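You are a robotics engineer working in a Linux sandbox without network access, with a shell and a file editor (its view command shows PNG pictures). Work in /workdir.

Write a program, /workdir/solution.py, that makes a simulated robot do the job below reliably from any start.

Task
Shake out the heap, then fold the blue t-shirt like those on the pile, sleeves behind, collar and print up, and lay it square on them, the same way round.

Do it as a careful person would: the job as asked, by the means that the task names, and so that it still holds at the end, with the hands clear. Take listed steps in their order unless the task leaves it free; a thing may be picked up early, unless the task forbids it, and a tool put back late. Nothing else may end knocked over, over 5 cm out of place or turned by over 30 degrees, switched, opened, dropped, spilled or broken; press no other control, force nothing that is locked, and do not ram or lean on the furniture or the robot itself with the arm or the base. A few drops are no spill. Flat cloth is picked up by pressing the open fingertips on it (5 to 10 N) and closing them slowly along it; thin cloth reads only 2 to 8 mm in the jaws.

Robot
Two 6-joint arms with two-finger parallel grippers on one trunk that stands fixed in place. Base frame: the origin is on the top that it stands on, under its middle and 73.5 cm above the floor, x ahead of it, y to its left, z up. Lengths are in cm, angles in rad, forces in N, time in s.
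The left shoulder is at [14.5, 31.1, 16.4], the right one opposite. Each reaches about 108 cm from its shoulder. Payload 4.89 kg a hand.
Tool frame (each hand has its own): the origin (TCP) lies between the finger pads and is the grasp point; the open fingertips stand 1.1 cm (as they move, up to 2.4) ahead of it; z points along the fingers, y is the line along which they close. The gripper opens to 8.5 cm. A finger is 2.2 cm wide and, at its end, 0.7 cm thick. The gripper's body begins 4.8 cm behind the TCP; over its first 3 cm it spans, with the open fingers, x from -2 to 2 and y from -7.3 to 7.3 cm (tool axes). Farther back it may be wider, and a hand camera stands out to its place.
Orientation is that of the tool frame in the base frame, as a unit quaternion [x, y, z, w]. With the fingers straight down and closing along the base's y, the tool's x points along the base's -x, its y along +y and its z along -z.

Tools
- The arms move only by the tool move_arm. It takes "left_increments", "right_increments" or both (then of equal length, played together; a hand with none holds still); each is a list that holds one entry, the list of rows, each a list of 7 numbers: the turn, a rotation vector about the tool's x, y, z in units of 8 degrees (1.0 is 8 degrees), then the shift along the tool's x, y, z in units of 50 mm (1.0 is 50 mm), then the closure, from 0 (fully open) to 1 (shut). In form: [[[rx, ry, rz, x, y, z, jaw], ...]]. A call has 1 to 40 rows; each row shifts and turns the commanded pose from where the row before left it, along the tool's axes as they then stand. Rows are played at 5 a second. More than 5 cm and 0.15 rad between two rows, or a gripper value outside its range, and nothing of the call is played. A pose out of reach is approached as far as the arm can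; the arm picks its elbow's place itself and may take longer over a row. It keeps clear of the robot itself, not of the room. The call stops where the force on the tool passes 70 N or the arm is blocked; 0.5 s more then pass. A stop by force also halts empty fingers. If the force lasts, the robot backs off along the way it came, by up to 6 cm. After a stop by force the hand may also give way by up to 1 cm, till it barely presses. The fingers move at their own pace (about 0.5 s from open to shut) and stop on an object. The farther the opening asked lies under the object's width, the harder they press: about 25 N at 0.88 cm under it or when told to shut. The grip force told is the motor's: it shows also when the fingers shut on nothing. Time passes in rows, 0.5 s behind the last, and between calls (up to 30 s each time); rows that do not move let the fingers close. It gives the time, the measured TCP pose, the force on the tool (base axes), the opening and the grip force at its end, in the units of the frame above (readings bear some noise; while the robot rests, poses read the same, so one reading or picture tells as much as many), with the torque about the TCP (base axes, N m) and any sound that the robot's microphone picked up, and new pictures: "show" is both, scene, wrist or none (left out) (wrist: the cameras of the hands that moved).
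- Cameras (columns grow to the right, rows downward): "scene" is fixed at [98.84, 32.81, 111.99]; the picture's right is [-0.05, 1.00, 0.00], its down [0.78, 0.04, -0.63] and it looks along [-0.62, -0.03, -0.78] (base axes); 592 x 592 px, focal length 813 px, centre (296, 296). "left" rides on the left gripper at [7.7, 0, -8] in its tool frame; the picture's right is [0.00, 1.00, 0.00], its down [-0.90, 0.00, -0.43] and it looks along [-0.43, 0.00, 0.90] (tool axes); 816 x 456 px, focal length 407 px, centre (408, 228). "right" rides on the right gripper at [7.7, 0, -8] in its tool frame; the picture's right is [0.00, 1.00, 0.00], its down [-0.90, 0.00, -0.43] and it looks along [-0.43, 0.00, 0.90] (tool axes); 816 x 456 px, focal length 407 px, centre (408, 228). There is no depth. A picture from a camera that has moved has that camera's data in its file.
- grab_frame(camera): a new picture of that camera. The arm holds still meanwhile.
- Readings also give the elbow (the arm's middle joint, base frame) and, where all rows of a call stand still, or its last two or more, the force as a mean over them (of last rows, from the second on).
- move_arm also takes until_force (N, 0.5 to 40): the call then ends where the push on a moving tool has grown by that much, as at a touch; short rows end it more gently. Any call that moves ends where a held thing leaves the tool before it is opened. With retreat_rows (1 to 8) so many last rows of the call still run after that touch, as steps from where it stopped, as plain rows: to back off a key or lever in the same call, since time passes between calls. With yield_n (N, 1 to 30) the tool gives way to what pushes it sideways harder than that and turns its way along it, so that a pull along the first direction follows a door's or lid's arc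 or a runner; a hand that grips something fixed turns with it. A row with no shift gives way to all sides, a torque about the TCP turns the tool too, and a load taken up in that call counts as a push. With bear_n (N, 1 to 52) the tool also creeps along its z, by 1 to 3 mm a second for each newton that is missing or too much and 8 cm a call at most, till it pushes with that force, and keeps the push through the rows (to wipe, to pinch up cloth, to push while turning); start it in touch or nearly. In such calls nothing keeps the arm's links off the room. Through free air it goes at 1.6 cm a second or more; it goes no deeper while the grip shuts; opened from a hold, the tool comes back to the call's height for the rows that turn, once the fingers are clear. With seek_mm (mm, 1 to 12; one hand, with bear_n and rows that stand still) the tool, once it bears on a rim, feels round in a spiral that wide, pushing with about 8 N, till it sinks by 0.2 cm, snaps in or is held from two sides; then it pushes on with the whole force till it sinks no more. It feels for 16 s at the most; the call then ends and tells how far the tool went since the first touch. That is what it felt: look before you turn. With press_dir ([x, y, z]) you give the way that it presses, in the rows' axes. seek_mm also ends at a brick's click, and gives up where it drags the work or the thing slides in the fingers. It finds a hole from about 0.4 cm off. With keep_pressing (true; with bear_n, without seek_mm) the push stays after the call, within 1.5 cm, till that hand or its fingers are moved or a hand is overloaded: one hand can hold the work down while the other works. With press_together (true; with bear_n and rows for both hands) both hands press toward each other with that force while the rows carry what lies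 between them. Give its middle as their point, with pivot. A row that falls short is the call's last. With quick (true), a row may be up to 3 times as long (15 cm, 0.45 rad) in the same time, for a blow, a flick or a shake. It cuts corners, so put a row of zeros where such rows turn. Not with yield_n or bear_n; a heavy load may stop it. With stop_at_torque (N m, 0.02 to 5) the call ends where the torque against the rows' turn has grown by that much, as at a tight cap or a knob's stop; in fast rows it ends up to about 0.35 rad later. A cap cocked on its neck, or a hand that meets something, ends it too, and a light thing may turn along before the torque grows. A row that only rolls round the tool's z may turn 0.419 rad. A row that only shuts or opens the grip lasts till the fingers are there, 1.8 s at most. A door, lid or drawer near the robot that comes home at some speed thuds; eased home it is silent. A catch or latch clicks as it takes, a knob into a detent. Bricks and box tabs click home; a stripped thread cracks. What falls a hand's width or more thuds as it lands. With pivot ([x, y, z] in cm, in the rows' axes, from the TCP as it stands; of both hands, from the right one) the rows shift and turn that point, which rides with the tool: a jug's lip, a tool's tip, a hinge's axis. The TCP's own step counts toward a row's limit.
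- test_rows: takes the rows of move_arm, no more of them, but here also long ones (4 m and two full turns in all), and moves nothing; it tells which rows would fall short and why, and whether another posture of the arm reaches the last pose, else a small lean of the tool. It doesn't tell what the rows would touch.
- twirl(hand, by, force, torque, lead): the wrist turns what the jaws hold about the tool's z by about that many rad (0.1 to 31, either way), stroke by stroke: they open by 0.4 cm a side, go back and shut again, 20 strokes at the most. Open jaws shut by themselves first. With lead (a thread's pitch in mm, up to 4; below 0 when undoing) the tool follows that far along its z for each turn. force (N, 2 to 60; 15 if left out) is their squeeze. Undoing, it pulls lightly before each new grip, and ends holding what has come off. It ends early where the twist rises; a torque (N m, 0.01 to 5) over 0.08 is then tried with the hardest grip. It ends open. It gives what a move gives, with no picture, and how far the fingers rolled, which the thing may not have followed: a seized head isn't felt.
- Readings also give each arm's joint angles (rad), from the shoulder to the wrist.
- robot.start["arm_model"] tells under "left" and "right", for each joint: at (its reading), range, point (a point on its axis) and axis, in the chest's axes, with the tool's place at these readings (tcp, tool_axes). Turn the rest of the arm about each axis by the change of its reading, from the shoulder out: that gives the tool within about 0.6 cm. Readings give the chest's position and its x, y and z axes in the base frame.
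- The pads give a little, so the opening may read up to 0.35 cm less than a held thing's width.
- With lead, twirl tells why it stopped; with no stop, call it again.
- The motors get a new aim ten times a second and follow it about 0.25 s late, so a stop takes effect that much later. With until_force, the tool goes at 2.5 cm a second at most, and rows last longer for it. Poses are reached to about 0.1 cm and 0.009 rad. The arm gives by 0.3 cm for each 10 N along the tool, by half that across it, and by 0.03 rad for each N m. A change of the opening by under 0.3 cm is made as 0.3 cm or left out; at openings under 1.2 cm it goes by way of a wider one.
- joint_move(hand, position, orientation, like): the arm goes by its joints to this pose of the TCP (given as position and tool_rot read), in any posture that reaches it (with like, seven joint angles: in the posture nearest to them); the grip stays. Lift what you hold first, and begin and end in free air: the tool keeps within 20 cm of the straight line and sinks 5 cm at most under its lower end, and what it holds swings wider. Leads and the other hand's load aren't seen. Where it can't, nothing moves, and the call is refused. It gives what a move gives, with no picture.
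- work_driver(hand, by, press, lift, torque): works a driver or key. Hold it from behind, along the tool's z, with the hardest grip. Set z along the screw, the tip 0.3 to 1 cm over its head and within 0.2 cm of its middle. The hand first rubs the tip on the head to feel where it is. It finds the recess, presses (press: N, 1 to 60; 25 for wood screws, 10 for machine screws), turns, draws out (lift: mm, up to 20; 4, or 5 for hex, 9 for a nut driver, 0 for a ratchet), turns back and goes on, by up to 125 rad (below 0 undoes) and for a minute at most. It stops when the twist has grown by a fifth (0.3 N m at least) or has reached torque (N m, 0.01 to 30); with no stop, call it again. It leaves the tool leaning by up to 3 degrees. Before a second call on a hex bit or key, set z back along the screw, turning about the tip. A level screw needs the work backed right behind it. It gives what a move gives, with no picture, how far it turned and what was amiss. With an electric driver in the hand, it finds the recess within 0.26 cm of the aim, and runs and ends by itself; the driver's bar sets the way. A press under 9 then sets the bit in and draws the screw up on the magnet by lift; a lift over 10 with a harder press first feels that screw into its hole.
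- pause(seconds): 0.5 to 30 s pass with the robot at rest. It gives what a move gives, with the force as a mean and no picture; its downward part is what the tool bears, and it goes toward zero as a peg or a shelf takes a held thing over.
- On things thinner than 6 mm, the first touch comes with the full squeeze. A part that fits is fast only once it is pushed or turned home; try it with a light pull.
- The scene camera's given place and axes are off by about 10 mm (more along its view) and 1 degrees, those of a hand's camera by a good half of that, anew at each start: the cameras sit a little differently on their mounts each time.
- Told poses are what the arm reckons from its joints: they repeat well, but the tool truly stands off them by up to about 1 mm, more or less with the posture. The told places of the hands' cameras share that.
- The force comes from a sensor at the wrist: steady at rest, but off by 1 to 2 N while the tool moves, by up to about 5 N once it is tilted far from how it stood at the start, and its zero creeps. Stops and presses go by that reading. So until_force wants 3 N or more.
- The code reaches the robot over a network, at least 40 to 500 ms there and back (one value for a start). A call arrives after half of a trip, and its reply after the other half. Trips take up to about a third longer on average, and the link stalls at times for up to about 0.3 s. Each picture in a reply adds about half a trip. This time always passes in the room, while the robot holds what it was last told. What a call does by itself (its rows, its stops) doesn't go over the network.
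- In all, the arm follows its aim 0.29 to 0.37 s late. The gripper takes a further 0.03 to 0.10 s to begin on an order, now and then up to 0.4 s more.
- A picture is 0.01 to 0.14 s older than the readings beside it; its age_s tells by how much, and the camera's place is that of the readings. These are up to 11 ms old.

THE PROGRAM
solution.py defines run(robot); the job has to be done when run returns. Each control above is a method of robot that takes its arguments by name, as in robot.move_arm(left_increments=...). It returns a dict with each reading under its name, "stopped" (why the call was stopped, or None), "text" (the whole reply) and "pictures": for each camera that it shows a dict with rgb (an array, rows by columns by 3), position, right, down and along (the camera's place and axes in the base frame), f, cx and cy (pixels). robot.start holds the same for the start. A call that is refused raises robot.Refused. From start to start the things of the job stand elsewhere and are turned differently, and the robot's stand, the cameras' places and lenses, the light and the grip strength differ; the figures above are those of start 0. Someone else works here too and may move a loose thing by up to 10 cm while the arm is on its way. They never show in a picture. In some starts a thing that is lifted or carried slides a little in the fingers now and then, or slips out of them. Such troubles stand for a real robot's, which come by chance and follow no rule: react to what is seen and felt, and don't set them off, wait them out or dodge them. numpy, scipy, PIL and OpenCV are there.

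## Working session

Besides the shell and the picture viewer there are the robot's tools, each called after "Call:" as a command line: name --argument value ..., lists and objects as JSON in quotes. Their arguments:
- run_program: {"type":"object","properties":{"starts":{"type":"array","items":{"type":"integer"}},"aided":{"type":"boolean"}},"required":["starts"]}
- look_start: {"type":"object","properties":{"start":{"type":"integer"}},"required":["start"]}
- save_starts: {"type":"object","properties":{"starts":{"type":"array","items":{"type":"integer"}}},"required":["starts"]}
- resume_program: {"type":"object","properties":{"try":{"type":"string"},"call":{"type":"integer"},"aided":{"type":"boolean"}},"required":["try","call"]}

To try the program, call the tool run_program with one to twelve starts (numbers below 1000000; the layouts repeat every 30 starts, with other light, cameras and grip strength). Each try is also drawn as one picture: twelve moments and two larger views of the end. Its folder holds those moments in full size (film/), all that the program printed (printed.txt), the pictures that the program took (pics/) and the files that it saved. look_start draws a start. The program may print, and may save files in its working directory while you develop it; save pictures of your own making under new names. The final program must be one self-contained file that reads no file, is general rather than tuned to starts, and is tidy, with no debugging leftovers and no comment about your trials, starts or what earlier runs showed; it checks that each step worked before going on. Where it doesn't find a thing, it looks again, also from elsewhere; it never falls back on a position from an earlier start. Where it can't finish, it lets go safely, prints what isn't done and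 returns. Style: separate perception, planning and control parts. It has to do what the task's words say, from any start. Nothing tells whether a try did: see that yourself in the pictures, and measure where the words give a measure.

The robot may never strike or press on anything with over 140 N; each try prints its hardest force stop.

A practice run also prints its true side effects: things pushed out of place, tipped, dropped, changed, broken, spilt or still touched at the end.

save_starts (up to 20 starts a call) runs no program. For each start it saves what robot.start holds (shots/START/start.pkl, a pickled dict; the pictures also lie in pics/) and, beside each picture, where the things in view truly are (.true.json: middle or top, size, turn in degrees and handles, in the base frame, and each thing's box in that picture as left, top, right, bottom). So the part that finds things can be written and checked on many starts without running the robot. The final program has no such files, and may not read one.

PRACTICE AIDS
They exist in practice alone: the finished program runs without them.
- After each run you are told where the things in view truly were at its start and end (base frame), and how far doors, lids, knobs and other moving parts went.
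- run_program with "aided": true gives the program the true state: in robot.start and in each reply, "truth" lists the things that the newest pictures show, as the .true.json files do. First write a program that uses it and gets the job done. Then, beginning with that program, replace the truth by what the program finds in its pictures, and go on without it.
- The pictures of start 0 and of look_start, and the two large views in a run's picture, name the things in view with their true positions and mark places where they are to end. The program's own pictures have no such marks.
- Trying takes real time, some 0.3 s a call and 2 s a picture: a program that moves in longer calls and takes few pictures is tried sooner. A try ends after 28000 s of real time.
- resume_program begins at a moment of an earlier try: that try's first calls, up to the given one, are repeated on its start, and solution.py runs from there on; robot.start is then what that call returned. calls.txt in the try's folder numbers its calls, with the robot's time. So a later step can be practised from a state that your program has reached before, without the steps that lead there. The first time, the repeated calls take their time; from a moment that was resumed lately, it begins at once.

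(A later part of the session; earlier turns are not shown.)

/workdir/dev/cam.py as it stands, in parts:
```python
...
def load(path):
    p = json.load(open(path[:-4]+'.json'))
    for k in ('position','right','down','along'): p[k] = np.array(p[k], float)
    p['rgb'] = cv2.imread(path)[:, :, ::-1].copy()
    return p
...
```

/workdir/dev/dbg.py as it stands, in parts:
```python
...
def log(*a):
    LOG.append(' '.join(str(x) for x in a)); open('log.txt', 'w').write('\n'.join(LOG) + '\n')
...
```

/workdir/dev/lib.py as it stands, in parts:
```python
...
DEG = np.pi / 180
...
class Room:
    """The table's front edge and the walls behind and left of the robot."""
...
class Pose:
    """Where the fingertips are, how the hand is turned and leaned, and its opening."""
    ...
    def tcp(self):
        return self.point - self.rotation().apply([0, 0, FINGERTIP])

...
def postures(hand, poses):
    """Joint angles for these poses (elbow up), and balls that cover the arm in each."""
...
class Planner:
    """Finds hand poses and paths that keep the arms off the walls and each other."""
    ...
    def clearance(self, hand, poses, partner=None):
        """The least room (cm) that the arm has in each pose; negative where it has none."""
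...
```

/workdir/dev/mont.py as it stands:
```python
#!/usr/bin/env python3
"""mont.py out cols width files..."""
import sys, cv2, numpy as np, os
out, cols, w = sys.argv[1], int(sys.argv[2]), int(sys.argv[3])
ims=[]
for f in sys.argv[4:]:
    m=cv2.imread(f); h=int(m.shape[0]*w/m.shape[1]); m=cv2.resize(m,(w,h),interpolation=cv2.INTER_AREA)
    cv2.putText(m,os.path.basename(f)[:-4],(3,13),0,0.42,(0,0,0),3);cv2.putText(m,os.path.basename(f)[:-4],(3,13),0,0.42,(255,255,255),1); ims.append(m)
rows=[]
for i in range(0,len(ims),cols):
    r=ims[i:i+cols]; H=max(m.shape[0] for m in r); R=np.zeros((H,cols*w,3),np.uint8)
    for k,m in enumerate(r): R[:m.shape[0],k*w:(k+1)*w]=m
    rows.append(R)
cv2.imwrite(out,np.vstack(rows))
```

Call:
run_program --starts '[30,43,50,51,57,33,34,36,38,41,42,45]'

```text
start 30: the program ran to its end; ended at 205 s after 109 calls; force stops 0; side effects: none; picture: runs/018_start30/film.png
truly, at the start (base frame, cm): blue t-shirt middle [25.3, 23.1, 3.0], its own corners (two of the hem, then the upper outer ends) [[24.5, 30.2, 0.2], [25.1, 24.7, 0.1], [15.1, 19.5, 0.1], [32.8, 29.1, 0.1]], the middle of its top edge [22.6, 14.5, 0.4], 20% lying open; folded blue t-shirt middle [29.4, -18.4, 3.7], turned 68.0 degrees; folded blue t-shirt middle [28.5, -18.8, 1.6], turned 66.0 degrees; small grey board middle [28.7, -18.7, 0.3], turned 67.0 degrees
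truly, at the end (base frame, cm): blue t-shirt middle [29.5, -18.8, 6.0], its own corners (two of the hem, then the upper outer ends) [[19.8, -17.6, 4.9], [22.0, -13.7, 4.9], [26.1, -20.5, 4.9], [29.4, -17.0, 5.9]], the middle of its top edge [18.5, -15.3, 4.9], 29% lying open; folded blue t-shirt middle [29.4, -18.4, 3.7], turned 68.0 degrees; folded blue t-shirt middle [28.5, -18.8, 1.6], turned 66.0 degrees; small grey board middle [28.7, -18.7, 0.3], turned 67.0 degrees
shirt shaken out
shirt turned
shirt laid flat
shirt halved
shirt stacked

start 43: the program ran to its end; ended at 204 s after 111 calls; force stops 0; side effects: none; picture: runs/018_start43/film.png
truly, at the start (base frame, cm): blue t-shirt middle [22.7, 24.9, 3.0], its own corners (two of the hem, then the upper outer ends) [[23.5, 17.8, 0.2], [22.9, 23.3, 0.1], [32.9, 28.5, 0.1], [15.2, 18.9, 0.1]], the middle of its top edge [25.4, 33.5, 0.4], 20% lying open; folded blue t-shirt middle [33.4, -18.7, 3.7], turned 96.0 degrees
truly, at the end (base frame, cm): blue t-shirt middle [34.2, -19.2, 6.1], its own corners (two of the hem, then the upper outer ends) [[24.8, -22.5, 4.9], [26.2, -19.7, 4.9], [33.4, -23.2, 4.8], [30.9, -16.2, 5.9]], the middle of its top edge [22.9, -20.3, 5.0], 27% lying open; folded blue t-shirt middle [33.3, -18.7, 3.7], turned 96.0 degrees; folded blue t-shirt middle [32.2, -19.6, 1.6], turned 94.0 degrees; small grey board middle [32.9, -19.2, 0.3], turned 95.0 degrees
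shirt shaken out
shirt turned
shirt laid flat
shirt halved
shirt stacked

start 50: the program ran to its end; ended at 207 s after 109 calls; force stops 0; side effects: none; picture: runs/018_start50/film.png
truly, at the start (base frame, cm): blue t-shirt middle [30.3, 3.1, 3.0], its own corners (two of the hem, then the upper outer ends) [[29.5, 10.2, 0.2], [30.1, 4.7, 0.1], [20.1, -0.5, 0.1], [37.8, 9.1, 0.1]], the middle of its top edge [27.6, -5.5, 0.4], 20% lying open
truly, at the end (base frame, cm): blue t-shirt middle [34.9, -47.6, 6.3], its own corners (two of the hem, then the upper outer ends) [[24.1, -48.9, 4.9], [27.6, -43.8, 4.9], [32.6, -49.0, 4.9], [33.8, -45.0, 6.1]], the middle of its top edge [24.2, -44.6, 5.0], 27% lying open; folded blue t-shirt middle [34.5, -46.8, 3.7], turned 76.0 degrees; folded blue t-shirt middle [33.6, -46.8, 1.6], turned 73.0 degrees; small grey board middle [33.9, -47.1, 0.3], turned 74.0 degrees
shirt shaken out
shirt turned
shirt laid flat
shirt halved
shirt stacked

start 51: the program ran to its end; ended at 229 s after 111 calls; force stops 0; side effects: none; picture: runs/018_start51/film.png
truly, at the start (base frame, cm): blue t-shirt middle [22.7, 24.9, 3.0], its own corners (two of the hem, then the upper outer ends) [[23.5, 17.8, 0.2], [22.9, 23.3, 0.1], [32.9, 28.5, 0.1], [15.2, 18.9, 0.1]], the middle of its top edge [25.4, 33.5, 0.4], 20% lying open; folded blue t-shirt middle [30.4, -23.7, 3.7], turned 80.0 degrees; folded blue t-shirt middle [29.4, -23.4, 1.6], turned 78.0 degrees
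truly, at the end (base frame, cm): blue t-shirt middle [30.9, -24.4, 6.1], its own corners (two of the hem, then the upper outer ends) [[20.5, -25.8, 4.9], [22.9, -22.2, 4.9], [29.2, -26.2, 4.8], [28.5, -20.8, 5.9]], the middle of its top edge [20.0, -22.4, 5.3], 28% lying open; folded blue t-shirt middle [30.4, -23.7, 3.7], turned 80.0 degrees; folded blue t-shirt middle [29.4, -23.4, 1.6], turned 78.0 degrees; small grey board middle [29.8, -24.0, 0.3], turned 79.0 degrees
shirt shaken out
shirt turned
shirt laid flat
shirt halved
shirt stacked

start 57: the program ran to its end; ended at 197 s after 101 calls; force stops 0; side effects: none; picture: runs/018_start57/film.png
truly, at the start (base frame, cm): blue t-shirt middle [27.7, 4.9, 3.0], its own corners (two of the hem, then the upper outer ends) [[28.5, -2.2, 0.2], [27.9, 3.3, 0.1], [37.9, 8.5, 0.1], [20.2, -1.1, 0.1]], the middle of its top edge [30.4, 13.5, 0.4], 20% lying open; folded blue t-shirt middle [35.0, -41.3, 3.7], turned 120.0 degrees; folded blue t-shirt middle [34.4, -41.8, 1.6], turned 117.0 degrees
truly, at the end (base frame, cm): blue t-shirt middle [35.4, -41.5, 6.1], its own corners (two of the hem, then the upper outer ends) [[28.5, -49.9, 4.9], [28.6, -45.6, 4.9], [36.5, -44.4, 4.8], [30.8, -41.1, 6.1]], the middle of its top edge [25.5, -47.1, 5.0], 29% lying open; folded blue t-shirt middle [35.0, -41.4, 3.7], turned 120.0 degrees; folded blue t-shirt middle [34.4, -41.8, 1.6], turned 117.0 degrees; small grey board middle [34.8, -42.0, 0.3], turned 119.0 degrees
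shirt shaken out
shirt laid flat
shirt halved
shirt stacked

start 33: the program ran to its end; ended at 211 s after 117 calls; force stops 0; side effects: none; picture: runs/018_start33/film.png
truly, at the start (base frame, cm): blue t-shirt middle [25.3, 23.1, 3.0], its own corners (two of the hem, then the upper outer ends) [[24.5, 30.2, 0.2], [25.1, 24.7, 0.1], [15.1, 19.5, 0.1], [32.8, 29.1, 0.1]], the middle of its top edge [22.6, 14.5, 0.4], 20% lying open; folded blue t-shirt middle [30.6, -7.6, 3.7], turned 95.0 degrees; folded blue t-shirt middle [29.4, -8.3, 1.6], turned 92.0 degrees; small grey board middle [30.1, -8.1, 0.3], turned 94.0 degrees
truly, at the end (base frame, cm): blue t-shirt middle [31.2, -8.0, 6.2], its own corners (two of the hem, then the upper outer ends) [[21.2, -11.1, 4.9], [23.1, -8.8, 4.9], [30.3, -10.2, 4.8], [27.1, -5.5, 6.7]], the middle of its top edge [19.9, -9.2, 5.1], 27% lying open; folded blue t-shirt middle [30.6, -7.6, 3.7], turned 95.0 degrees; folded blue t-shirt middle [29.4, -8.3, 1.6], turned 92.0 degrees; small grey board middle [30.1, -8.1, 0.3], turned 94.0 degrees
shirt shaken out
setback: the left hand fell short (None)
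setback: the left hand fell short (None)
shirt turned
shirt laid flat
shirt halved
shirt stacked

start 34: the program ran to its end; ended at 217 s after 109 calls; force stops 0; side effects: none; picture: runs/018_start34/film.png
truly, at the start (base frame, cm): blue t-shirt middle [25.3, 23.1, 3.0], its own corners (two of the hem, then the upper outer ends) [[24.5, 30.2, 0.2], [25.1, 24.7, 0.1], [15.1, 19.5, 0.1], [32.8, 29.1, 0.1]], the middle of its top edge [22.6, 14.5, 0.4], 20% lying open; folded blue t-shirt middle [28.8, -14.2, 3.7], turned 105.0 degrees; folded blue t-shirt middle [27.8, -15.4, 1.6], turned 103.0 degrees; small grey board middle [28.4, -14.7, 0.3], turned 104.0 degrees
truly, at the end (base frame, cm): blue t-shirt middle [29.0, -14.9, 6.1], its own corners (two of the hem, then the upper outer ends) [[19.8, -20.4, 4.9], [20.0, -15.7, 4.9], [28.0, -17.6, 4.9], [25.5, -12.4, 5.9]], the middle of its top edge [18.4, -17.6, 5.2], 28% lying open; folded blue t-shirt middle [28.8, -14.2, 3.7], turned 105.0 degrees; folded blue t-shirt middle [27.8, -15.4, 1.6], turned 103.0 degrees; small grey board middle [28.4, -14.8, 0.3], turned 104.0 degrees
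shirt shaken out
shirt turned
shirt laid flat
shirt halved
shirt stacked

start 36: the program ran to its end; ended at 314 s after 111 calls; force stops 0; side effects: none; picture: runs/018_start36/film.png
truly, at the start (base frame, cm): blue t-shirt middle [25.3, 23.1, 3.0], its own corners (two of the hem, then the upper outer ends) [[24.5, 30.2, 0.2], [25.1, 24.7, 0.1], [15.1, 19.5, 0.1], [32.8, 29.1, 0.1]], the middle of its top edge [22.6, 14.5, 0.4], 20% lying open; folded blue t-shirt middle [33.6, -15.8, 3.7], turned 93.0 degrees; folded blue t-shirt middle [32.4, -16.4, 1.6], turned 90.0 degrees; small grey board middle [33.1, -16.3, 0.3], turned 92.0 degrees
truly, at the end (base frame, cm): blue t-shirt middle [40.3, 20.3, -0.5], its own corners (two of the hem, then the upper outer ends) [[55.5, 4.0, -8.0], [55.8, 34.2, -10.1], [36.5, 33.6, 0.7], [27.0, 0.0, 0.7]], the middle of its top edge [21.8, 24.5, 0.2], 64% lying open; folded blue t-shirt middle [33.6, -15.8, 3.7], turned 93.0 degrees; folded blue t-shirt middle [32.4, -16.4, 1.6], turned 90.0 degrees; small grey board middle [33.1, -16.3, 0.3], turned 92.0 degrees
shirt shaken out
shirt turned
shirt laid flat
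shirt halved
shirt shaken out
shirt shaken out
shirt shaken out
shirt shaken out
shirt laid flat
Not done: the shirt is not folded on the pile

start 38: the program ran to its end; ended at 238 s after 111 calls; force stops 0; side effects: none; picture: runs/018_start38/film.png
truly, at the start (base frame, cm): blue t-shirt middle [22.7, 24.9, 3.0], its own corners (two of the hem, then the upper outer ends) [[23.5, 17.8, 0.2], [22.9, 23.3, 0.1], [32.9, 28.5, 0.1], [15.2, 18.9, 0.1]], the middle of its top edge [25.4, 33.5, 0.4], 20% lying open; folded blue t-shirt middle [30.8, -24.3, 3.7], turned 78.0 degrees; folded blue t-shirt middle [29.8, -24.2, 1.6], turned 75.0 degrees; small grey board middle [30.2, -24.6, 0.3], turned 77.0 degrees
truly, at the end (base frame, cm): blue t-shirt middle [31.9, -25.0, 5.8], its own corners (two of the hem, then the upper outer ends) [[24.7, -22.9, 4.9], [22.6, -19.8, 4.9], [30.5, -26.9, 5.8], [29.7, -21.4, 4.9]], the middle of its top edge [20.3, -21.8, 4.9], 30% lying open; folded blue t-shirt middle [30.8, -24.3, 3.7], turned 78.0 degrees; folded blue t-shirt middle [29.8, -24.1, 1.6], turned 76.0 degrees; small grey board middle [30.2, -24.6, 0.3], turned 77.0 degrees
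shirt shaken out
shirt turned
shirt laid flat
shirt halved
shirt stacked

start 41: the program ran to its end; ended at 215 s after 111 calls; force stops 0; side effects: none; picture: runs/018_start41/film.png
truly, at the start (base frame, cm): blue t-shirt middle [22.7, 24.9, 3.0], its own corners (two of the hem, then the upper outer ends) [[23.5, 17.8, 0.2], [22.9, 23.3, 0.1], [32.9, 28.5, 0.1], [15.2, 18.9, 0.1]], the middle of its top edge [25.4, 33.5, 0.4], 20% lying open; folded blue t-shirt middle [31.8, -21.8, 3.7], turned 95.0 degrees
truly, at the end (base frame, cm): blue t-shirt middle [32.1, -22.5, 5.9], its own corners (two of the hem, then the upper outer ends) [[21.1, -27.2, 4.9], [21.7, -20.3, 4.9], [31.2, -24.9, 4.9], [31.1, -19.5, 6.2]], the middle of its top edge [22.4, -23.9, 5.7], 30% lying open; folded blue t-shirt middle [31.8, -21.8, 3.7], turned 95.0 degrees; folded blue t-shirt middle [30.6, -22.5, 1.6], turned 92.0 degrees; small grey board middle [31.3, -22.3, 0.3], turned 94.0 degrees
shirt shaken out
shirt turned
shirt laid flat
shirt halved
shirt stacked

start 42: the program ran to its end; ended at 230 s after 109 calls; force stops 0; side effects: none; picture: runs/018_start42/film.png
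truly, at the start (base frame, cm): blue t-shirt middle [25.3, 23.1, 3.0], its own corners (two of the hem, then the upper outer ends) [[24.5, 30.2, 0.2], [25.1, 24.7, 0.1], [15.1, 19.5, 0.1], [32.8, 29.1, 0.1]], the middle of its top edge [22.6, 14.5, 0.4], 20% lying open; folded blue t-shirt middle [34.4, -11.3, 3.7], turned 81.0 degrees; small grey board middle [33.8, -11.6, 0.3], turned 80.0 degrees
truly, at the end (base frame, cm): blue t-shirt middle [35.4, -12.1, 6.1], its own corners (two of the hem, then the upper outer ends) [[24.8, -14.1, 4.9], [28.1, -10.2, 4.9], [32.7, -14.0, 4.8], [33.4, -9.2, 5.8]], the middle of its top edge [24.1, -10.2, 5.0], 29% lying open; folded blue t-shirt middle [34.3, -11.3, 3.7], turned 81.0 degrees; folded blue t-shirt middle [33.4, -11.0, 1.6], turned 79.0 degrees; small grey board middle [33.8, -11.7, 0.3], turned 80.0 degrees
shirt shaken out
shirt turned
shirt laid flat
shirt halved
shirt stacked

start 45: the program ran to its end; ended at 318 s after 111 calls; force stops 0; side effects: none; picture: runs/018_start45/film.png
truly, at the start (base frame, cm): blue t-shirt middle [22.7, 24.9, 3.0], its own corners (two of the hem, then the upper outer ends) [[23.5, 17.8, 0.2], [22.9, 23.3, 0.1], [32.9, 28.5, 0.1], [15.2, 18.9, 0.1]], the middle of its top edge [25.4, 33.5, 0.4], 20% lying open; folded blue t-shirt middle [28.9, -13.1, 3.7], turned 109.0 degrees; folded blue t-shirt middle [28.0, -14.1, 1.6], turned 107.0 degrees; small grey board middle [28.5, -13.7, 0.3], turned 108.0 degrees
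truly, at the end (base frame, cm): blue t-shirt middle [37.7, 19.4, 0.7], its own corners (two of the hem, then the upper outer ends) [[41.3, 7.1, 1.9], [38.7, 2.6, 0.9], [23.0, 13.5, 0.1], [52.1, 39.5, 1.0]], the middle of its top edge [27.3, 35.4, 0.2], 68% lying open; folded blue t-shirt middle [28.9, -13.1, 3.7], turned 109.0 degrees; folded blue t-shirt middle [28.0, -14.1, 1.6], turned 107.0 degrees; small grey board middle [28.5, -13.7, 0.3], turned 108.0 degrees
shirt shaken out
shirt turned
setback: the left hand fell short (stopped in row 4 (left hand): the held thing left the tool; the commanded pose is now the measured one)
shirt shaken out
shirt shaken out
shirt shaken out
shirt shaken out
setback: the left hand fell short (None)
shirt shaken out
Not done: the shirt is not folded on the pile
```

```bash
cd /workdir; python3 dev/fin2.py pics/fin018.png 018 30 33 34 38 41 42 43 50 51 57 && d=runs/018_start43 && python3 dev/mont.py pics/m.png 4 460 $d/x_{a0,a1,a2,a3,a4,a5,b1,b2,b3,b4}_right.jpg $d/x_{a1,a3}_left.jpg && echo ok
```

```text
ok
```

View /workdir/pics/fin018.png

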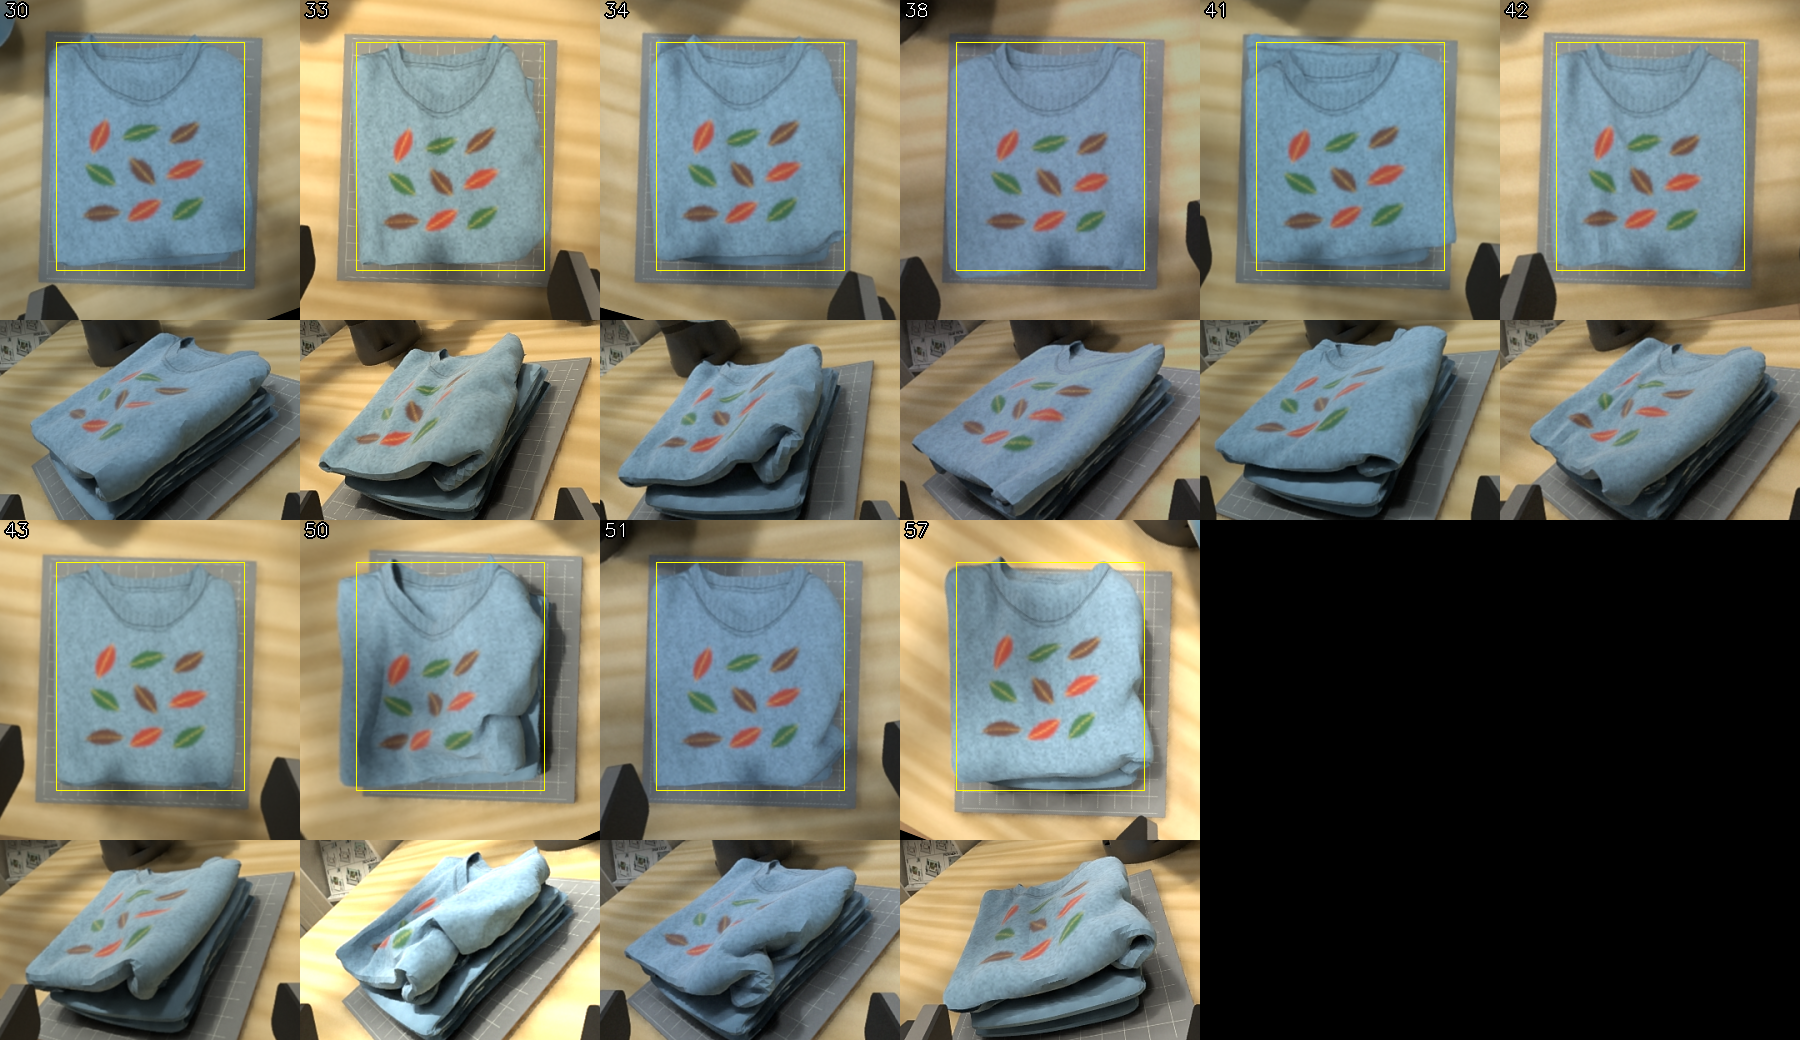

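View /workdir/pics/m.png

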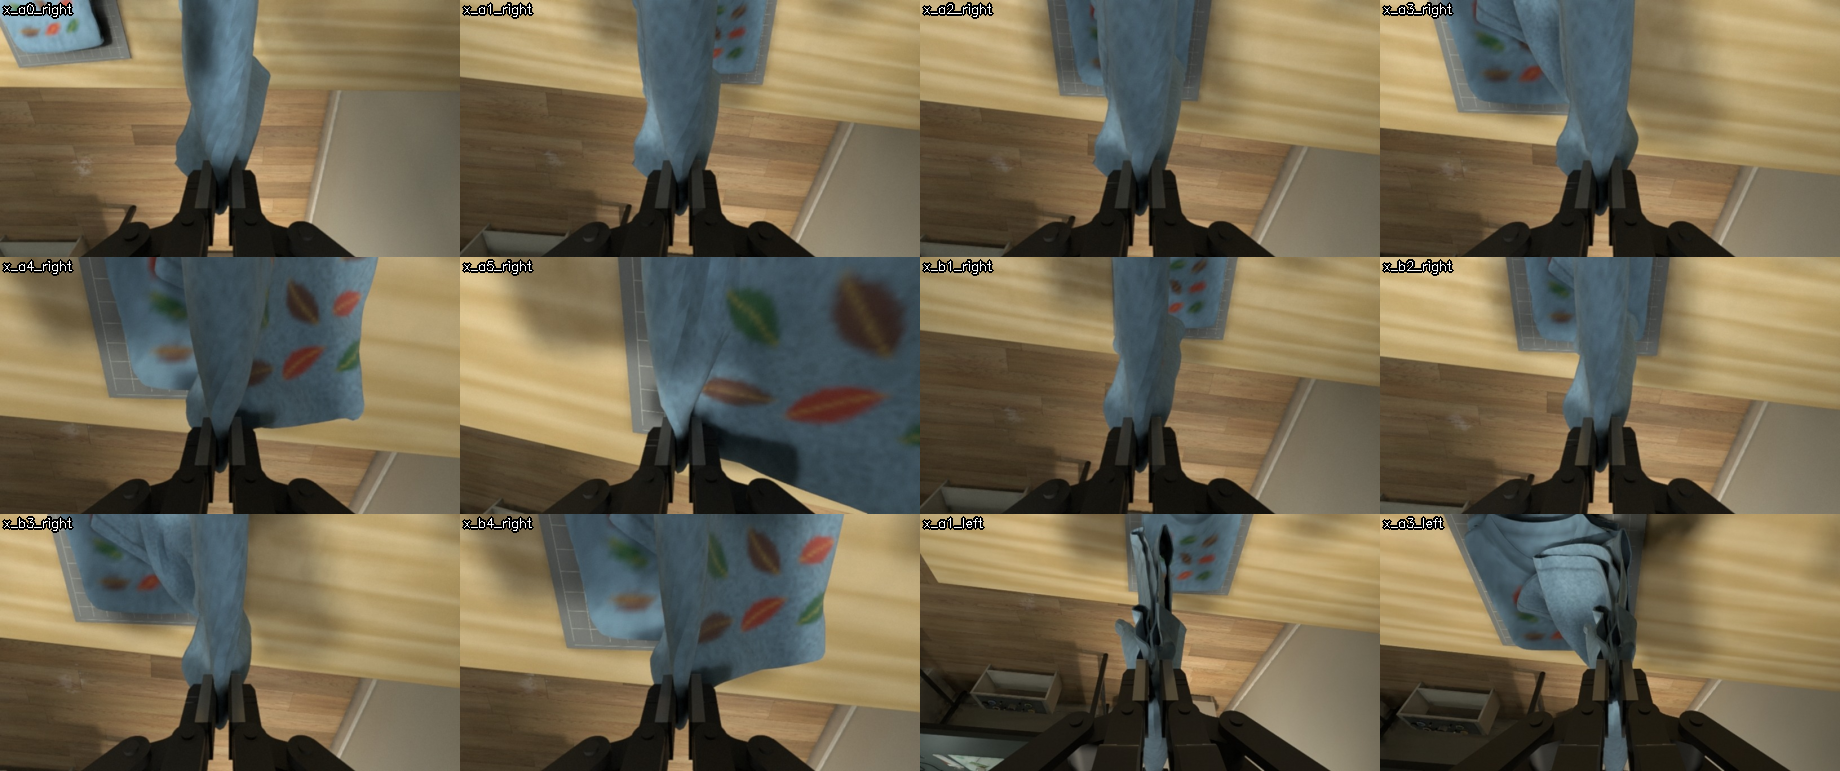

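```bash
cd /workdir; cat > /tmp/t2.py <<'E'
import cv2,sys,numpy as np,re,os
run=sys.argv[1]; tags=sys.argv[2].split(','); ks=sys.argv[3:]
cols=[]
for k in ks:
    d=f'runs/{run}_start{k}'; L=[l for l in open(d+'/log.txt') if l.startswith('HOLD')][-1]; h=eval(L[5:])
    fold=max(h,key=lambda x:h[x][0][0]); col=[]
    for t in tags:
        cam=fold
        if t.endswith('s'): m=cv2.imread(f'{d}/x_{t[:-1]}_scene.jpg')[150:420,60:330]; m=cv2.resize(m,(180,180),interpolation=cv2.INTER_AREA)
        else: m=cv2.resize(cv2.imread(f'{d}/x_{t}_{cam}.jpg')[:400,140:676],(180,134),interpolation=cv2.INTER_AREA)
        cv2.putText(m,k+t,(3,13),0,0.42,(0,0,0),3);cv2.putText(m,k+t,(3,13),0,0.42,(255,255,255),1); col.append(m)
    cols.append(np.vstack(col))
cv2.imwrite('pics/m.png',np.hstack(cols))
E
python3 /tmp/t2.py 018 a0s,a1,a3,a4,b1,b3,b4 30 33 34 38 41 42 43 50 51 57 && echo ok; grep -h HOLD runs/018_start{30,33,34,38,41,42,43,50,51,57}/log.txt | grep -E "\[(47|48|46)\.[0-9], [-0-9.]*\], (0|1|-1|180|179|181)," 
```

```text
ok
HOLD {'right': ([48.0, 7.5], 0, [0.0, -0.0]), 'left': ([30.4, 7.6], 0, [10.0, -0.0])}
HOLD {'right': ([47.5, 17.3], 1, [0.0, 0.0]), 'left': ([30.6, 17.1], 1, [10.0, 0.0])}
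HOLD {'left': ([20.6, 8.6], -1, [0.0, -0.0]), 'right': ([47.2, 8.2], -1, [0.0, -0.0])}
HOLD {'right': ([48.2, 12.0], 0, [0.0, 0.0]), 'left': ([30.9, 11.8], 0, [10.0, 0.0])}
HOLD {'left': ([19.8, 8.8], 1, [0.0, 0.0]), 'right': ([47.2, 9.4], 1, [0.0, 0.0])}
HOLD {'left': ([30.0, 20.1], -1, [0.0, -0.0]), 'right': ([47.5, 19.9], -1, [-10.0, 0.0])}
HOLD {'left': ([20.6, 9.2], 0, [0.0, 0.0]), 'right': ([47.8, 9.4], 0, [0.0, 0.0])}
HOLD {'right': ([47.7, 4.8], 1, [0.0, 0.0]), 'left': ([29.6, 4.6], 1, [10.0, 0.0])}
HOLD {'left': ([20.0, 10.4], 0, [0.0, 0.0]), 'right': ([47.4, 10.4], 0, [0.0, 0.0])}
HOLD {'right': ([47.6, 15.0], 0, [0.0, -0.0]), 'left': ([30.9, 15.0], 0, [10.0, -0.0])}
HOLD {'right': ([47.3, 7.4], 0, [0.0, 0.0]), 'left': ([30.6, 7.4], 0, [10.0, 0.0])}
HOLD {'left': ([19.4, 9.4], -1, [-10.0, 0.0]), 'right': ([47.0, 9.0], -1, [0.0, -0.0])}
HOLD {'left': ([47.8, -1.2], 1, [0.0, 0.0]), 'right': ([30.7, -1.5], 1, [10.0, 0.0])}
HOLD {'left': ([20.6, 9.4], 0, [0.0, 0.0]), 'right': ([47.8, 9.4], 0, [0.0, 0.0])}
HOLD {'right': ([47.7, 2.1], -1, [0.0, -0.0]), 'left': ([30.4, 2.3], -1, [10.0, -0.0])}
HOLD {'right': ([47.8, -0.7], -1, [0.0, -0.0]), 'left': ([30.9, -0.5], -1, [10.0, -0.0])}
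```

View /workdir/pics/m.png

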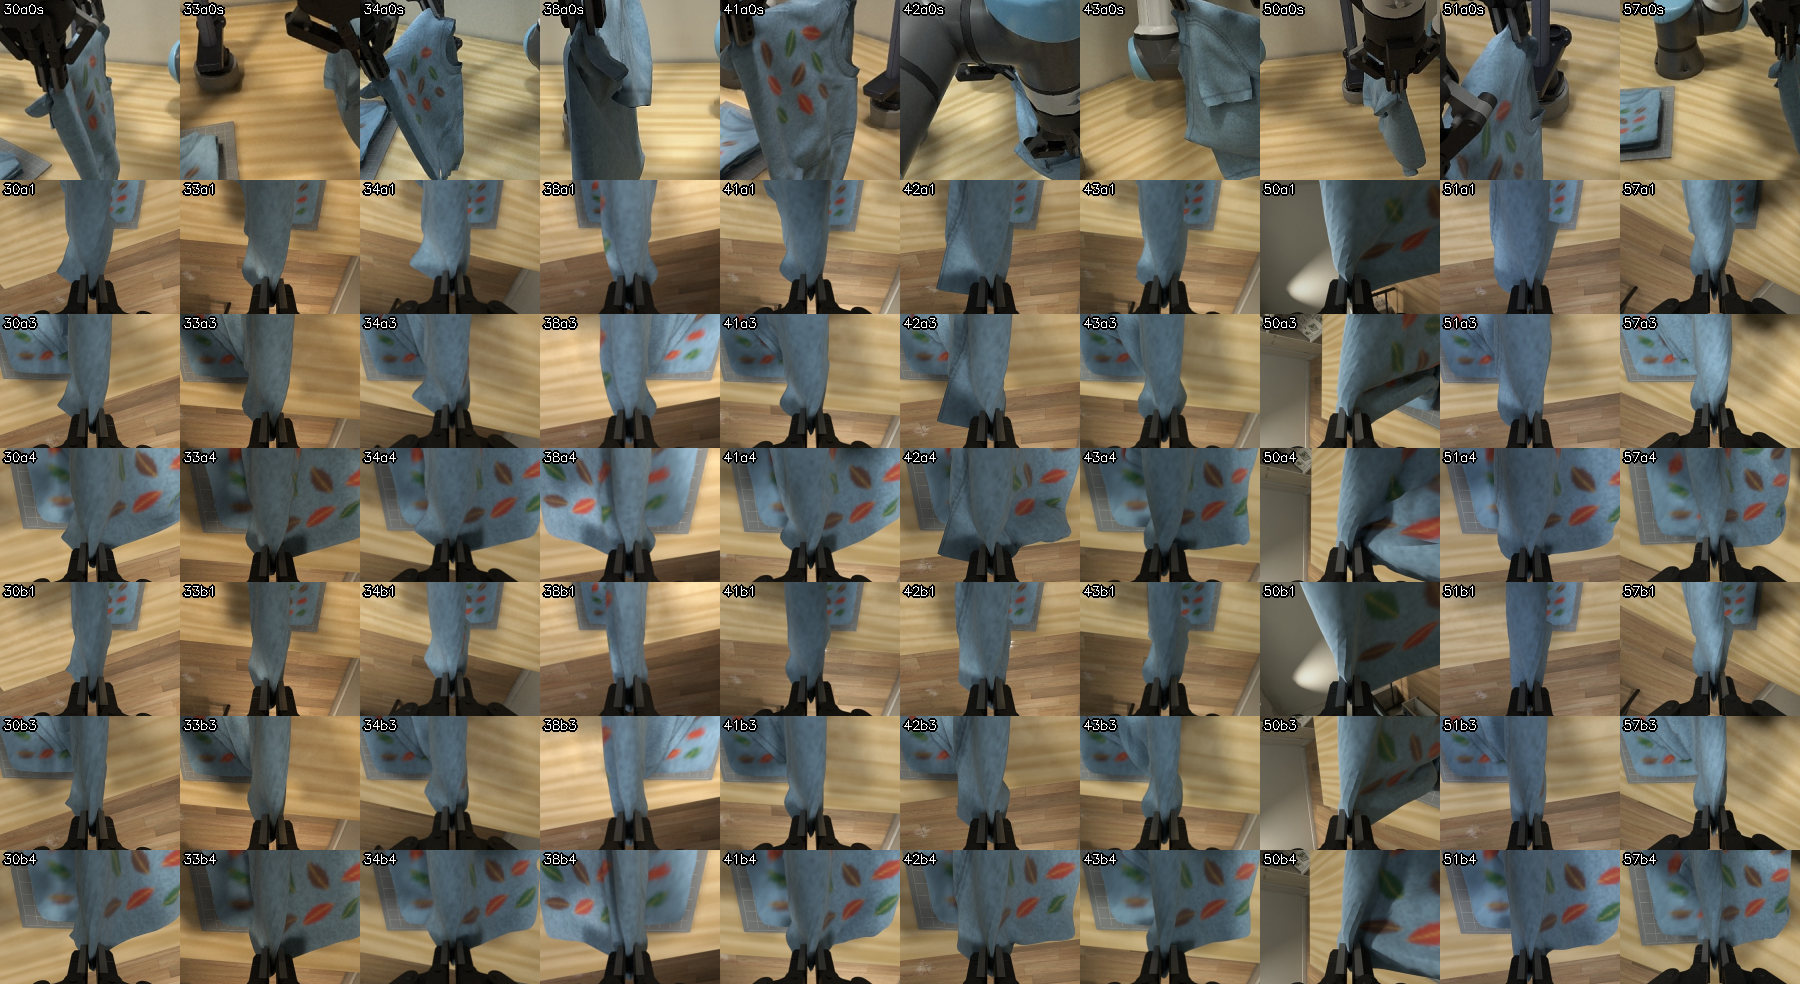

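```bash
cd /workdir; for k in 36 45; do i=0; for f in runs/018_start$k/see*.png; do cp $f /tmp/s${k}_$(basename $f | cut -c4-5).png; done; done; python3 dev/mont.py pics/m.png 6 300 /tmp/s36_*.png /tmp/s45_*.png && echo ok; grep -E "SEE|FLAT|HALVED|PRINT|STOP" runs/018_start36/log.txt | cut -c1-150; grep -v grab runs/018_start45/log.txt | sed -n '28,40p' | cut -c1-260;  grep -v grab runs/018_start33/log.txt | sed -n '20,36p' | cut -c1-260
```

```text
ok
SEE 1 area 291 hem None frame None
#19 move_arm 4 ['until_force'] t=45.4 wall=319 | [36.1, 43.1, 40.3] F[-0.5, -2.1, -0.8] w0.4 g26.5 | [36.0, -3.0, 40.2] F[0.1, 1.5, -0.7] w0.36 g18.5 
SEE 2 area 967 hem [[23.8, 34.6], [25.6, 5.2]] frame None
FLAT False
PRINT True
SEE 3 area 838 hem [[18.4, 6.8], [49.0, 7.4]] frame None
FLAT False
PRINT False
SEE 4 area 976 hem None frame ([31.7, 19.1], 0.6)
FLAT True
SEE 5 area 703 hem None frame ([37.8, 18.6], 0.4)
HALVED False
FLAT False
#60 move_arm 2 ['until_force'] t=165.3 wall=1471 | [36.4, 40.8, 40.1] F[-0.2, -1.9, -1.1] w0.36 g27.0 | [36.0, -0.6, 40.1] F[-0.3, 1.5, -0.1] w0.4 g26
SEE 6 area 802 hem None frame None
FLAT False
#71 move_arm 3 ['until_force'] t=199.7 wall=1803 | [36.0, 39.7, 40.1] F[-0.4, -2.7, -0.7] w0.43 g24.1 | [36.1, 0.4, 40.0] F[-0.4, 2.4, -0.5] w0.29 g27
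SEE 7 area 1191 hem None frame None
FLAT False
#82 move_arm 3 ['until_force'] t=230.7 wall=2051 | [36.5, 38.1, 40.1] F[0.2, -2.4, -2.1] w0.25 g19.0 | [36.0, 1.8, 40.0] F[-0.4, 2.2, 0.7] w0.25 g16.2
SEE 8 area 1125 hem None frame None
FLAT False
#93 move_arm 3 ['until_force'] t=269.9 wall=2270 | [36.4, 36.1, 40.0] F[-0.8, -3.2, -1.2] w0.29 g24.0 | [36.0, 4.1, 40.1] F[0.5, 3.0, -0.4] w0.25 g26.
SEE 9 area 1341 hem [[15.8, 34.6], [13.0, 5.4]] frame None
FLAT False
PRINT False
#29 move_arm 17 [] t=77.1 wall=752 | [36.4, 34.4, 54.9] F[0.3, -0.7, -0.6] w0.38 g7.9 | [36.0, 7.7, 54.9] F[-0.5, 0.0, -0.5] w0.24 g22.7
#30 move_arm 5 ['quick'] t=78.6 wall=761 | [39.5, 34.4, 61.9] F[0.0, -0.4, -1.5] w0.38 g8.1 | [37.7, 7.7, 58.7] F[-0.5, 0.3, -0.1] w0.24 g22.5
PRINT True
#32 move_arm 27 [] t=85.7 wall=819 | [47.0, 8.2, 3.3] F[-0.1, 1.2, 2.0] w0.38 g7.8 | [20.9, 8.0, 3.3] F[-0.3, 0.1, 0.8] w0.24 g22.5
#33 move_arm 4 [] t=88.0 wall=839 | [47.0, 8.2, 9.2] F[0.0, 0.2, -0.2] w2.52 g0.0 | [20.9, 8.0, 9.3] F[-0.7, -0.1, -0.1] w2.52 g0.0
#34 move_arm 11 ['quick'] t=91.1 wall=843 | [46.9, 23.0, 51.4] F[0.4, -0.8, -0.9] w8.5 g0.1 | [43.8, -44.8, 48.6] F[-0.4, 0.6, 0.2] w3.04 g0.1
SEE 3 area 804 hem [[18.2, 10.2], [48.0, 7.4]] frame None
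FLAT False
HOLD {'left': ([19.8, 11.6], -6, [0.0, -0.0]), 'right': ([46.6, 9.0], -6, [0.0, -0.0])}
#36 move_arm 11 ['quick'] t=95.4 wall=850 | [19.6, 11.6, 6.4] F[-0.1, 0.1, 0.0] w2.97 g0.0 | [46.4, 8.6, 5.9] F[-0.2, 0.0, 0.5] w3.04 g0.0
#37 move_arm 2 [] t=96.7 wall=856 | [19.8, 11.6, 2.8] F[-0.4, 0.1, 1.7] w3.01 g0.0 | [46.6, 9.0, 2.8] F[-0.3, -0.4, 0.9] w3.04 g0.5
#38 move_arm 10 ['bear_n'] t=105.2 wall=960 | [19.9, 11.5, 2.7] F[-0.8, -1.5, 8.0] w0.73 g2.3 | [46.6, 9.0, 2.7] F[-0.3, -0.2, 7.2] w0.84 g2.7
#39 move_arm 18 [] t=106.9 wall=983 | [20.8, 13.3, 10.0] F[0.2, -0.2, -0.4] w0.0 g11.0 | [46.2, 8.6, 10.1] F[-0.1, 0.1, 0.2] w0.49 g20.8 STOP stopped in row 4 (left hand): the held thing left the tool; the commanded pose is now the measured one
#23 move_arm 4 [] t=47.9 wall=420 | [49.8, 47.6, 9.3] F[0.4, 0.2, -1.1] w2.53 g0.0 | [49.7, 6.4, 9.3] F[0.1, 0.0, -0.1] w2.53 g0.1
#24 move_arm 9 ['quick'] t=50.6 wall=428 | [46.9, 27.1, 51.3] F[-0.8, -1.2, -0.6] w8.47 g0.1 | [44.1, -45.0, 48.3] F[-0.1, -0.1, -0.2] w3.0 g0.0
SEE 2 area 923 hem [[24.0, 43.4], [25.2, 13.8]] frame None
FLAT False
HOLD {'left': ([25.6, 42.0], -88, [2.0, -40.0]), 'right': ([26.6, 15.4], 92, [-0.0, 0.0])}
#26 move_arm 12 ['quick'] t=55.1 wall=436 | [26.0, 43.4, 14.7] F[-0.4, -1.0, -0.8] w3.0 g0.0 | [26.6, 15.2, 8.7] F[0.2, 0.4, 0.2] w3.0 g0.0
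#27 move_arm 4 [] t=57.0 wall=438 | [27.2, 45.8, 19.6] F[-1.8, -1.1, -1.3] w2.49 g0.1 | [26.6, 15.2, 14.7] F[0.6, -0.1, -0.5] w2.53 g0.0
#28 move_arm 10 ['quick'] t=60.4 wall=442 | [47.0, 27.1, 51.3] F[-0.6, -0.6, -1.0] w8.51 g0.0 | [44.2, -44.9, 48.4] F[0.4, -0.2, -0.1] w3.0 g0.1
SEE 3 area 920 hem [[24.0, 43.6], [25.4, 13.8]] frame None
FLAT False
HOLD {'left': ([25.6, 42.2], -87, [2.0, -40.0]), 'right': ([26.8, 15.4], 93, [-0.0, 0.0])}
#30 move_arm 12 ['quick'] t=64.4 wall=448 | [28.0, 42.6, 18.6] F[0.2, -1.0, -0.9] w3.04 g0.1 | [31.9, 10.4, 17.9] F[0.7, -0.2, 0.0] w3.0 g0.1
#31 move_arm 4 [] t=66.3 wall=450 | [28.4, 44.7, 24.0] F[-0.7, -1.2, -1.4] w2.53 g0.1 | [31.9, 10.5, 23.9] F[0.3, 0.2, -0.4] w2.53 g0.0
#32 move_arm 9 ['quick'] t=69.0 wall=454 | [46.9, 27.0, 51.3] F[-1.1, -0.9, 0.1] w8.51 g0.1 | [44.3, -44.8, 48.4] F[0.2, -0.2, -0.2] w3.0 g0.0
SEE 4 area 921 hem [[24.0, 43.4], [26.8, 13.2]] frame None
FLAT False
HOLD {'right': ([28.2, 14.8], 95, [-0.0, 0.0]), 'left': ([25.6, 42.0], 65, [-17.0, -36.0])}
```

View /workdir/pics/m.png

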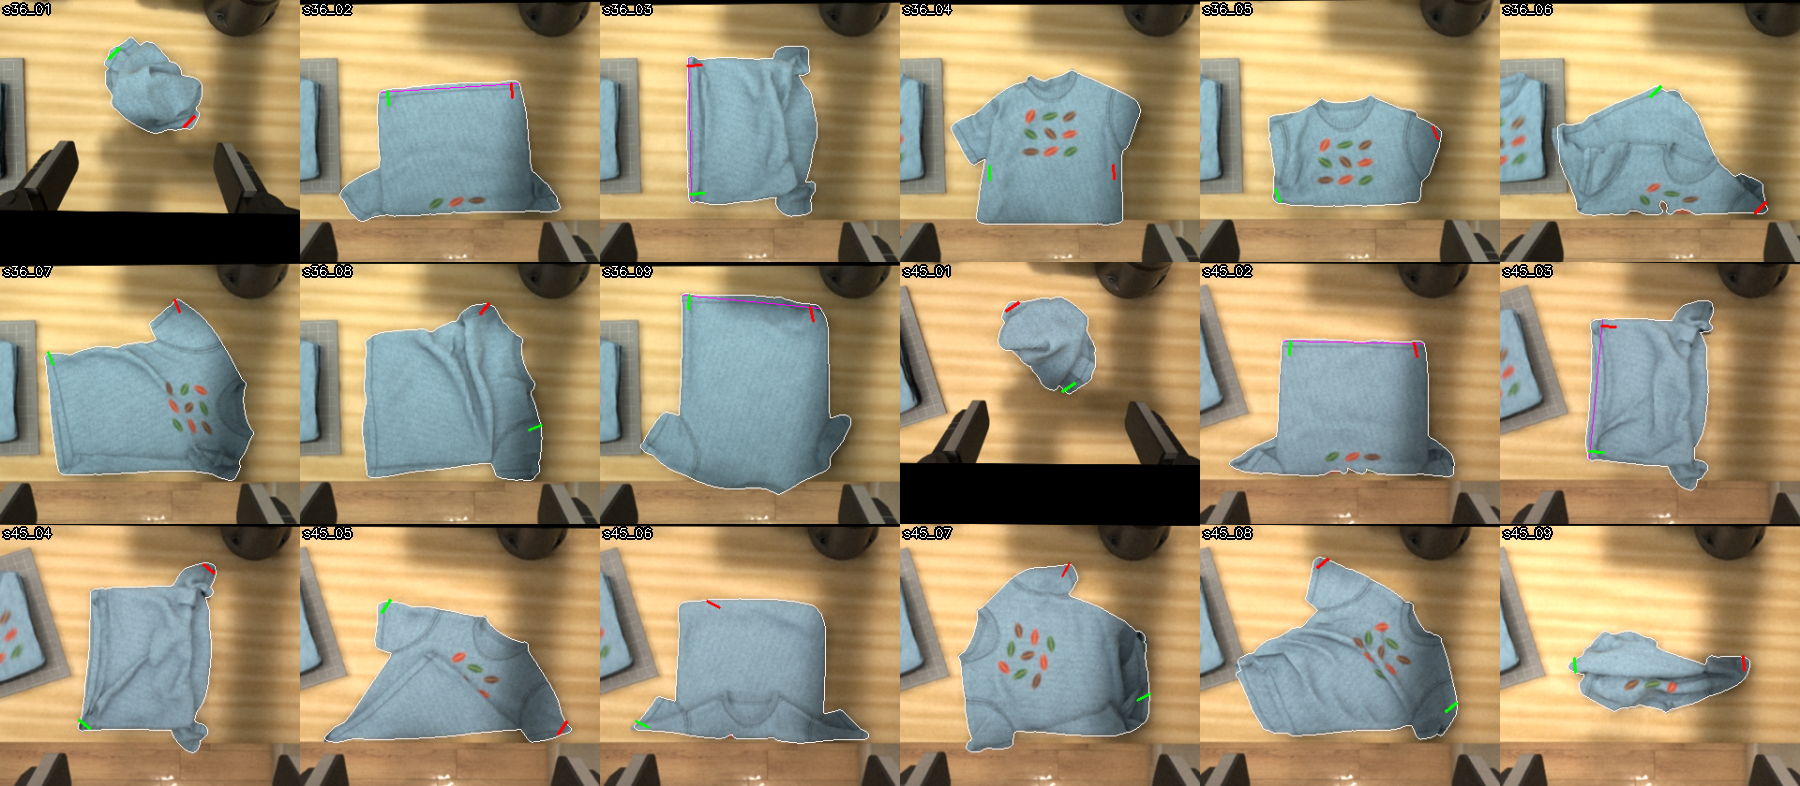

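```bash
cd /workdir; sed -n 24,32p runs/018_start33/calls.txt | cut -c1-400; cat > /tmp/t3.py <<'E'
import sys; sys.path.insert(0,'/workdir/dev')
from lib import *
pl=Planner(Room(53,73.2,-24))
for p,yaw,lean in (([25.6,42,4],-88,(2,-40)),([25.6,42,13],-88,(2,-40)),([25.6,42,0],-88,(2,-40)),([25.6,42,4],65,(-17,-36))):
    P=Pose(np.array(p,float),yaw*DEG,np.array(lean)*DEG,3); print(postures('left',[P])[0].round(2),pl.clearance('left',[P]),P.tcp().round(1))
E
python3 /tmp/t3.py; grep -h "fell short\|setback" runs/01[5678]*/printed.txt | sort | uniq -c; grep -rh "test_rows" dev/*.py | head -5; python3 - <<'E'
import pickle
s=pickle.load(open('/workdir/shots/3/start.pkl','rb'))
for j in s['arm_model']['left']['joints'] if 'joints' in s['arm_model']['left'] else s['arm_model']['left'].items(): print(j)
E
```

```text
24 50.6 s move_arm
25 50.8 s grab_frame
26 55.1 s move_arm
27 57.0 s move_arm
28 60.4 s move_arm
29 60.6 s grab_frame
30 64.4 s move_arm
31 66.3 s move_arm
32 69.0 s move_arm
[[-1.29 -0.4   2.66  1.59  1.36 -2.9 ]] [0.92947093] [25.5 43.5  5.8]
[[-1.29 -0.59  2.48  1.22  1.36 -2.9 ]] [-1.02733503] [25.5 43.5 14.8]
[[-1.29 -0.24  2.73  1.82  1.36 -2.9 ]] [0.92947093] [25.5 43.5  1.8]
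[[-0.97 -0.19  2.53  1.66  1.47  0.13]] [2.39350929] [26.2 43.3  5.8]
      3 setback: the left hand fell short (None)
      1 setback: the left hand fell short (stopped in row 4 (left hand): the held thing left the tool; the commanded pose is now the measured one)
('at', [-0.5147, -0.37629, 0.0, 1.98653, 1.61024, 1.5708, -0.51522])
('range', [[-2.96706, 2.96706], [-1.65806, 1.95477], [0.0, 0.0], [0.03491, 2.86234], [-1.15192, 4.76475], [-2.96706, 2.96706], [-3.05433, 3.05433]])
('point', [[6.0, 42.0, 0.0], [12.79, 29.99, 0.0], [12.79, 29.99, 0.0], [-7.25, 33.7, 39.53], [26.85, 52.99, 37.98], [33.1, 41.93, 37.98], [41.8, 46.85, 27.98]])
('axis', [[0.0, 0.0, -1.0], [-0.4923, 0.8704, 0.0], [0.0, 0.0, 0.0], [-0.4923, 0.8704, 0.0], [0.4923, -0.8704, 0.0], [0.8704, 0.4923, -0.0001], [0.0001, 0.0001, 1.0]])
('slides', [False, False, False, False, False, False, False])
('tcp', [41.8, 46.85, 13.77])
('tool_axes', [[-1.0, 0.0006, 0.0001], [0.0006, 1.0, -0.0001], [-0.0001, -0.0001, -1.0]])
```

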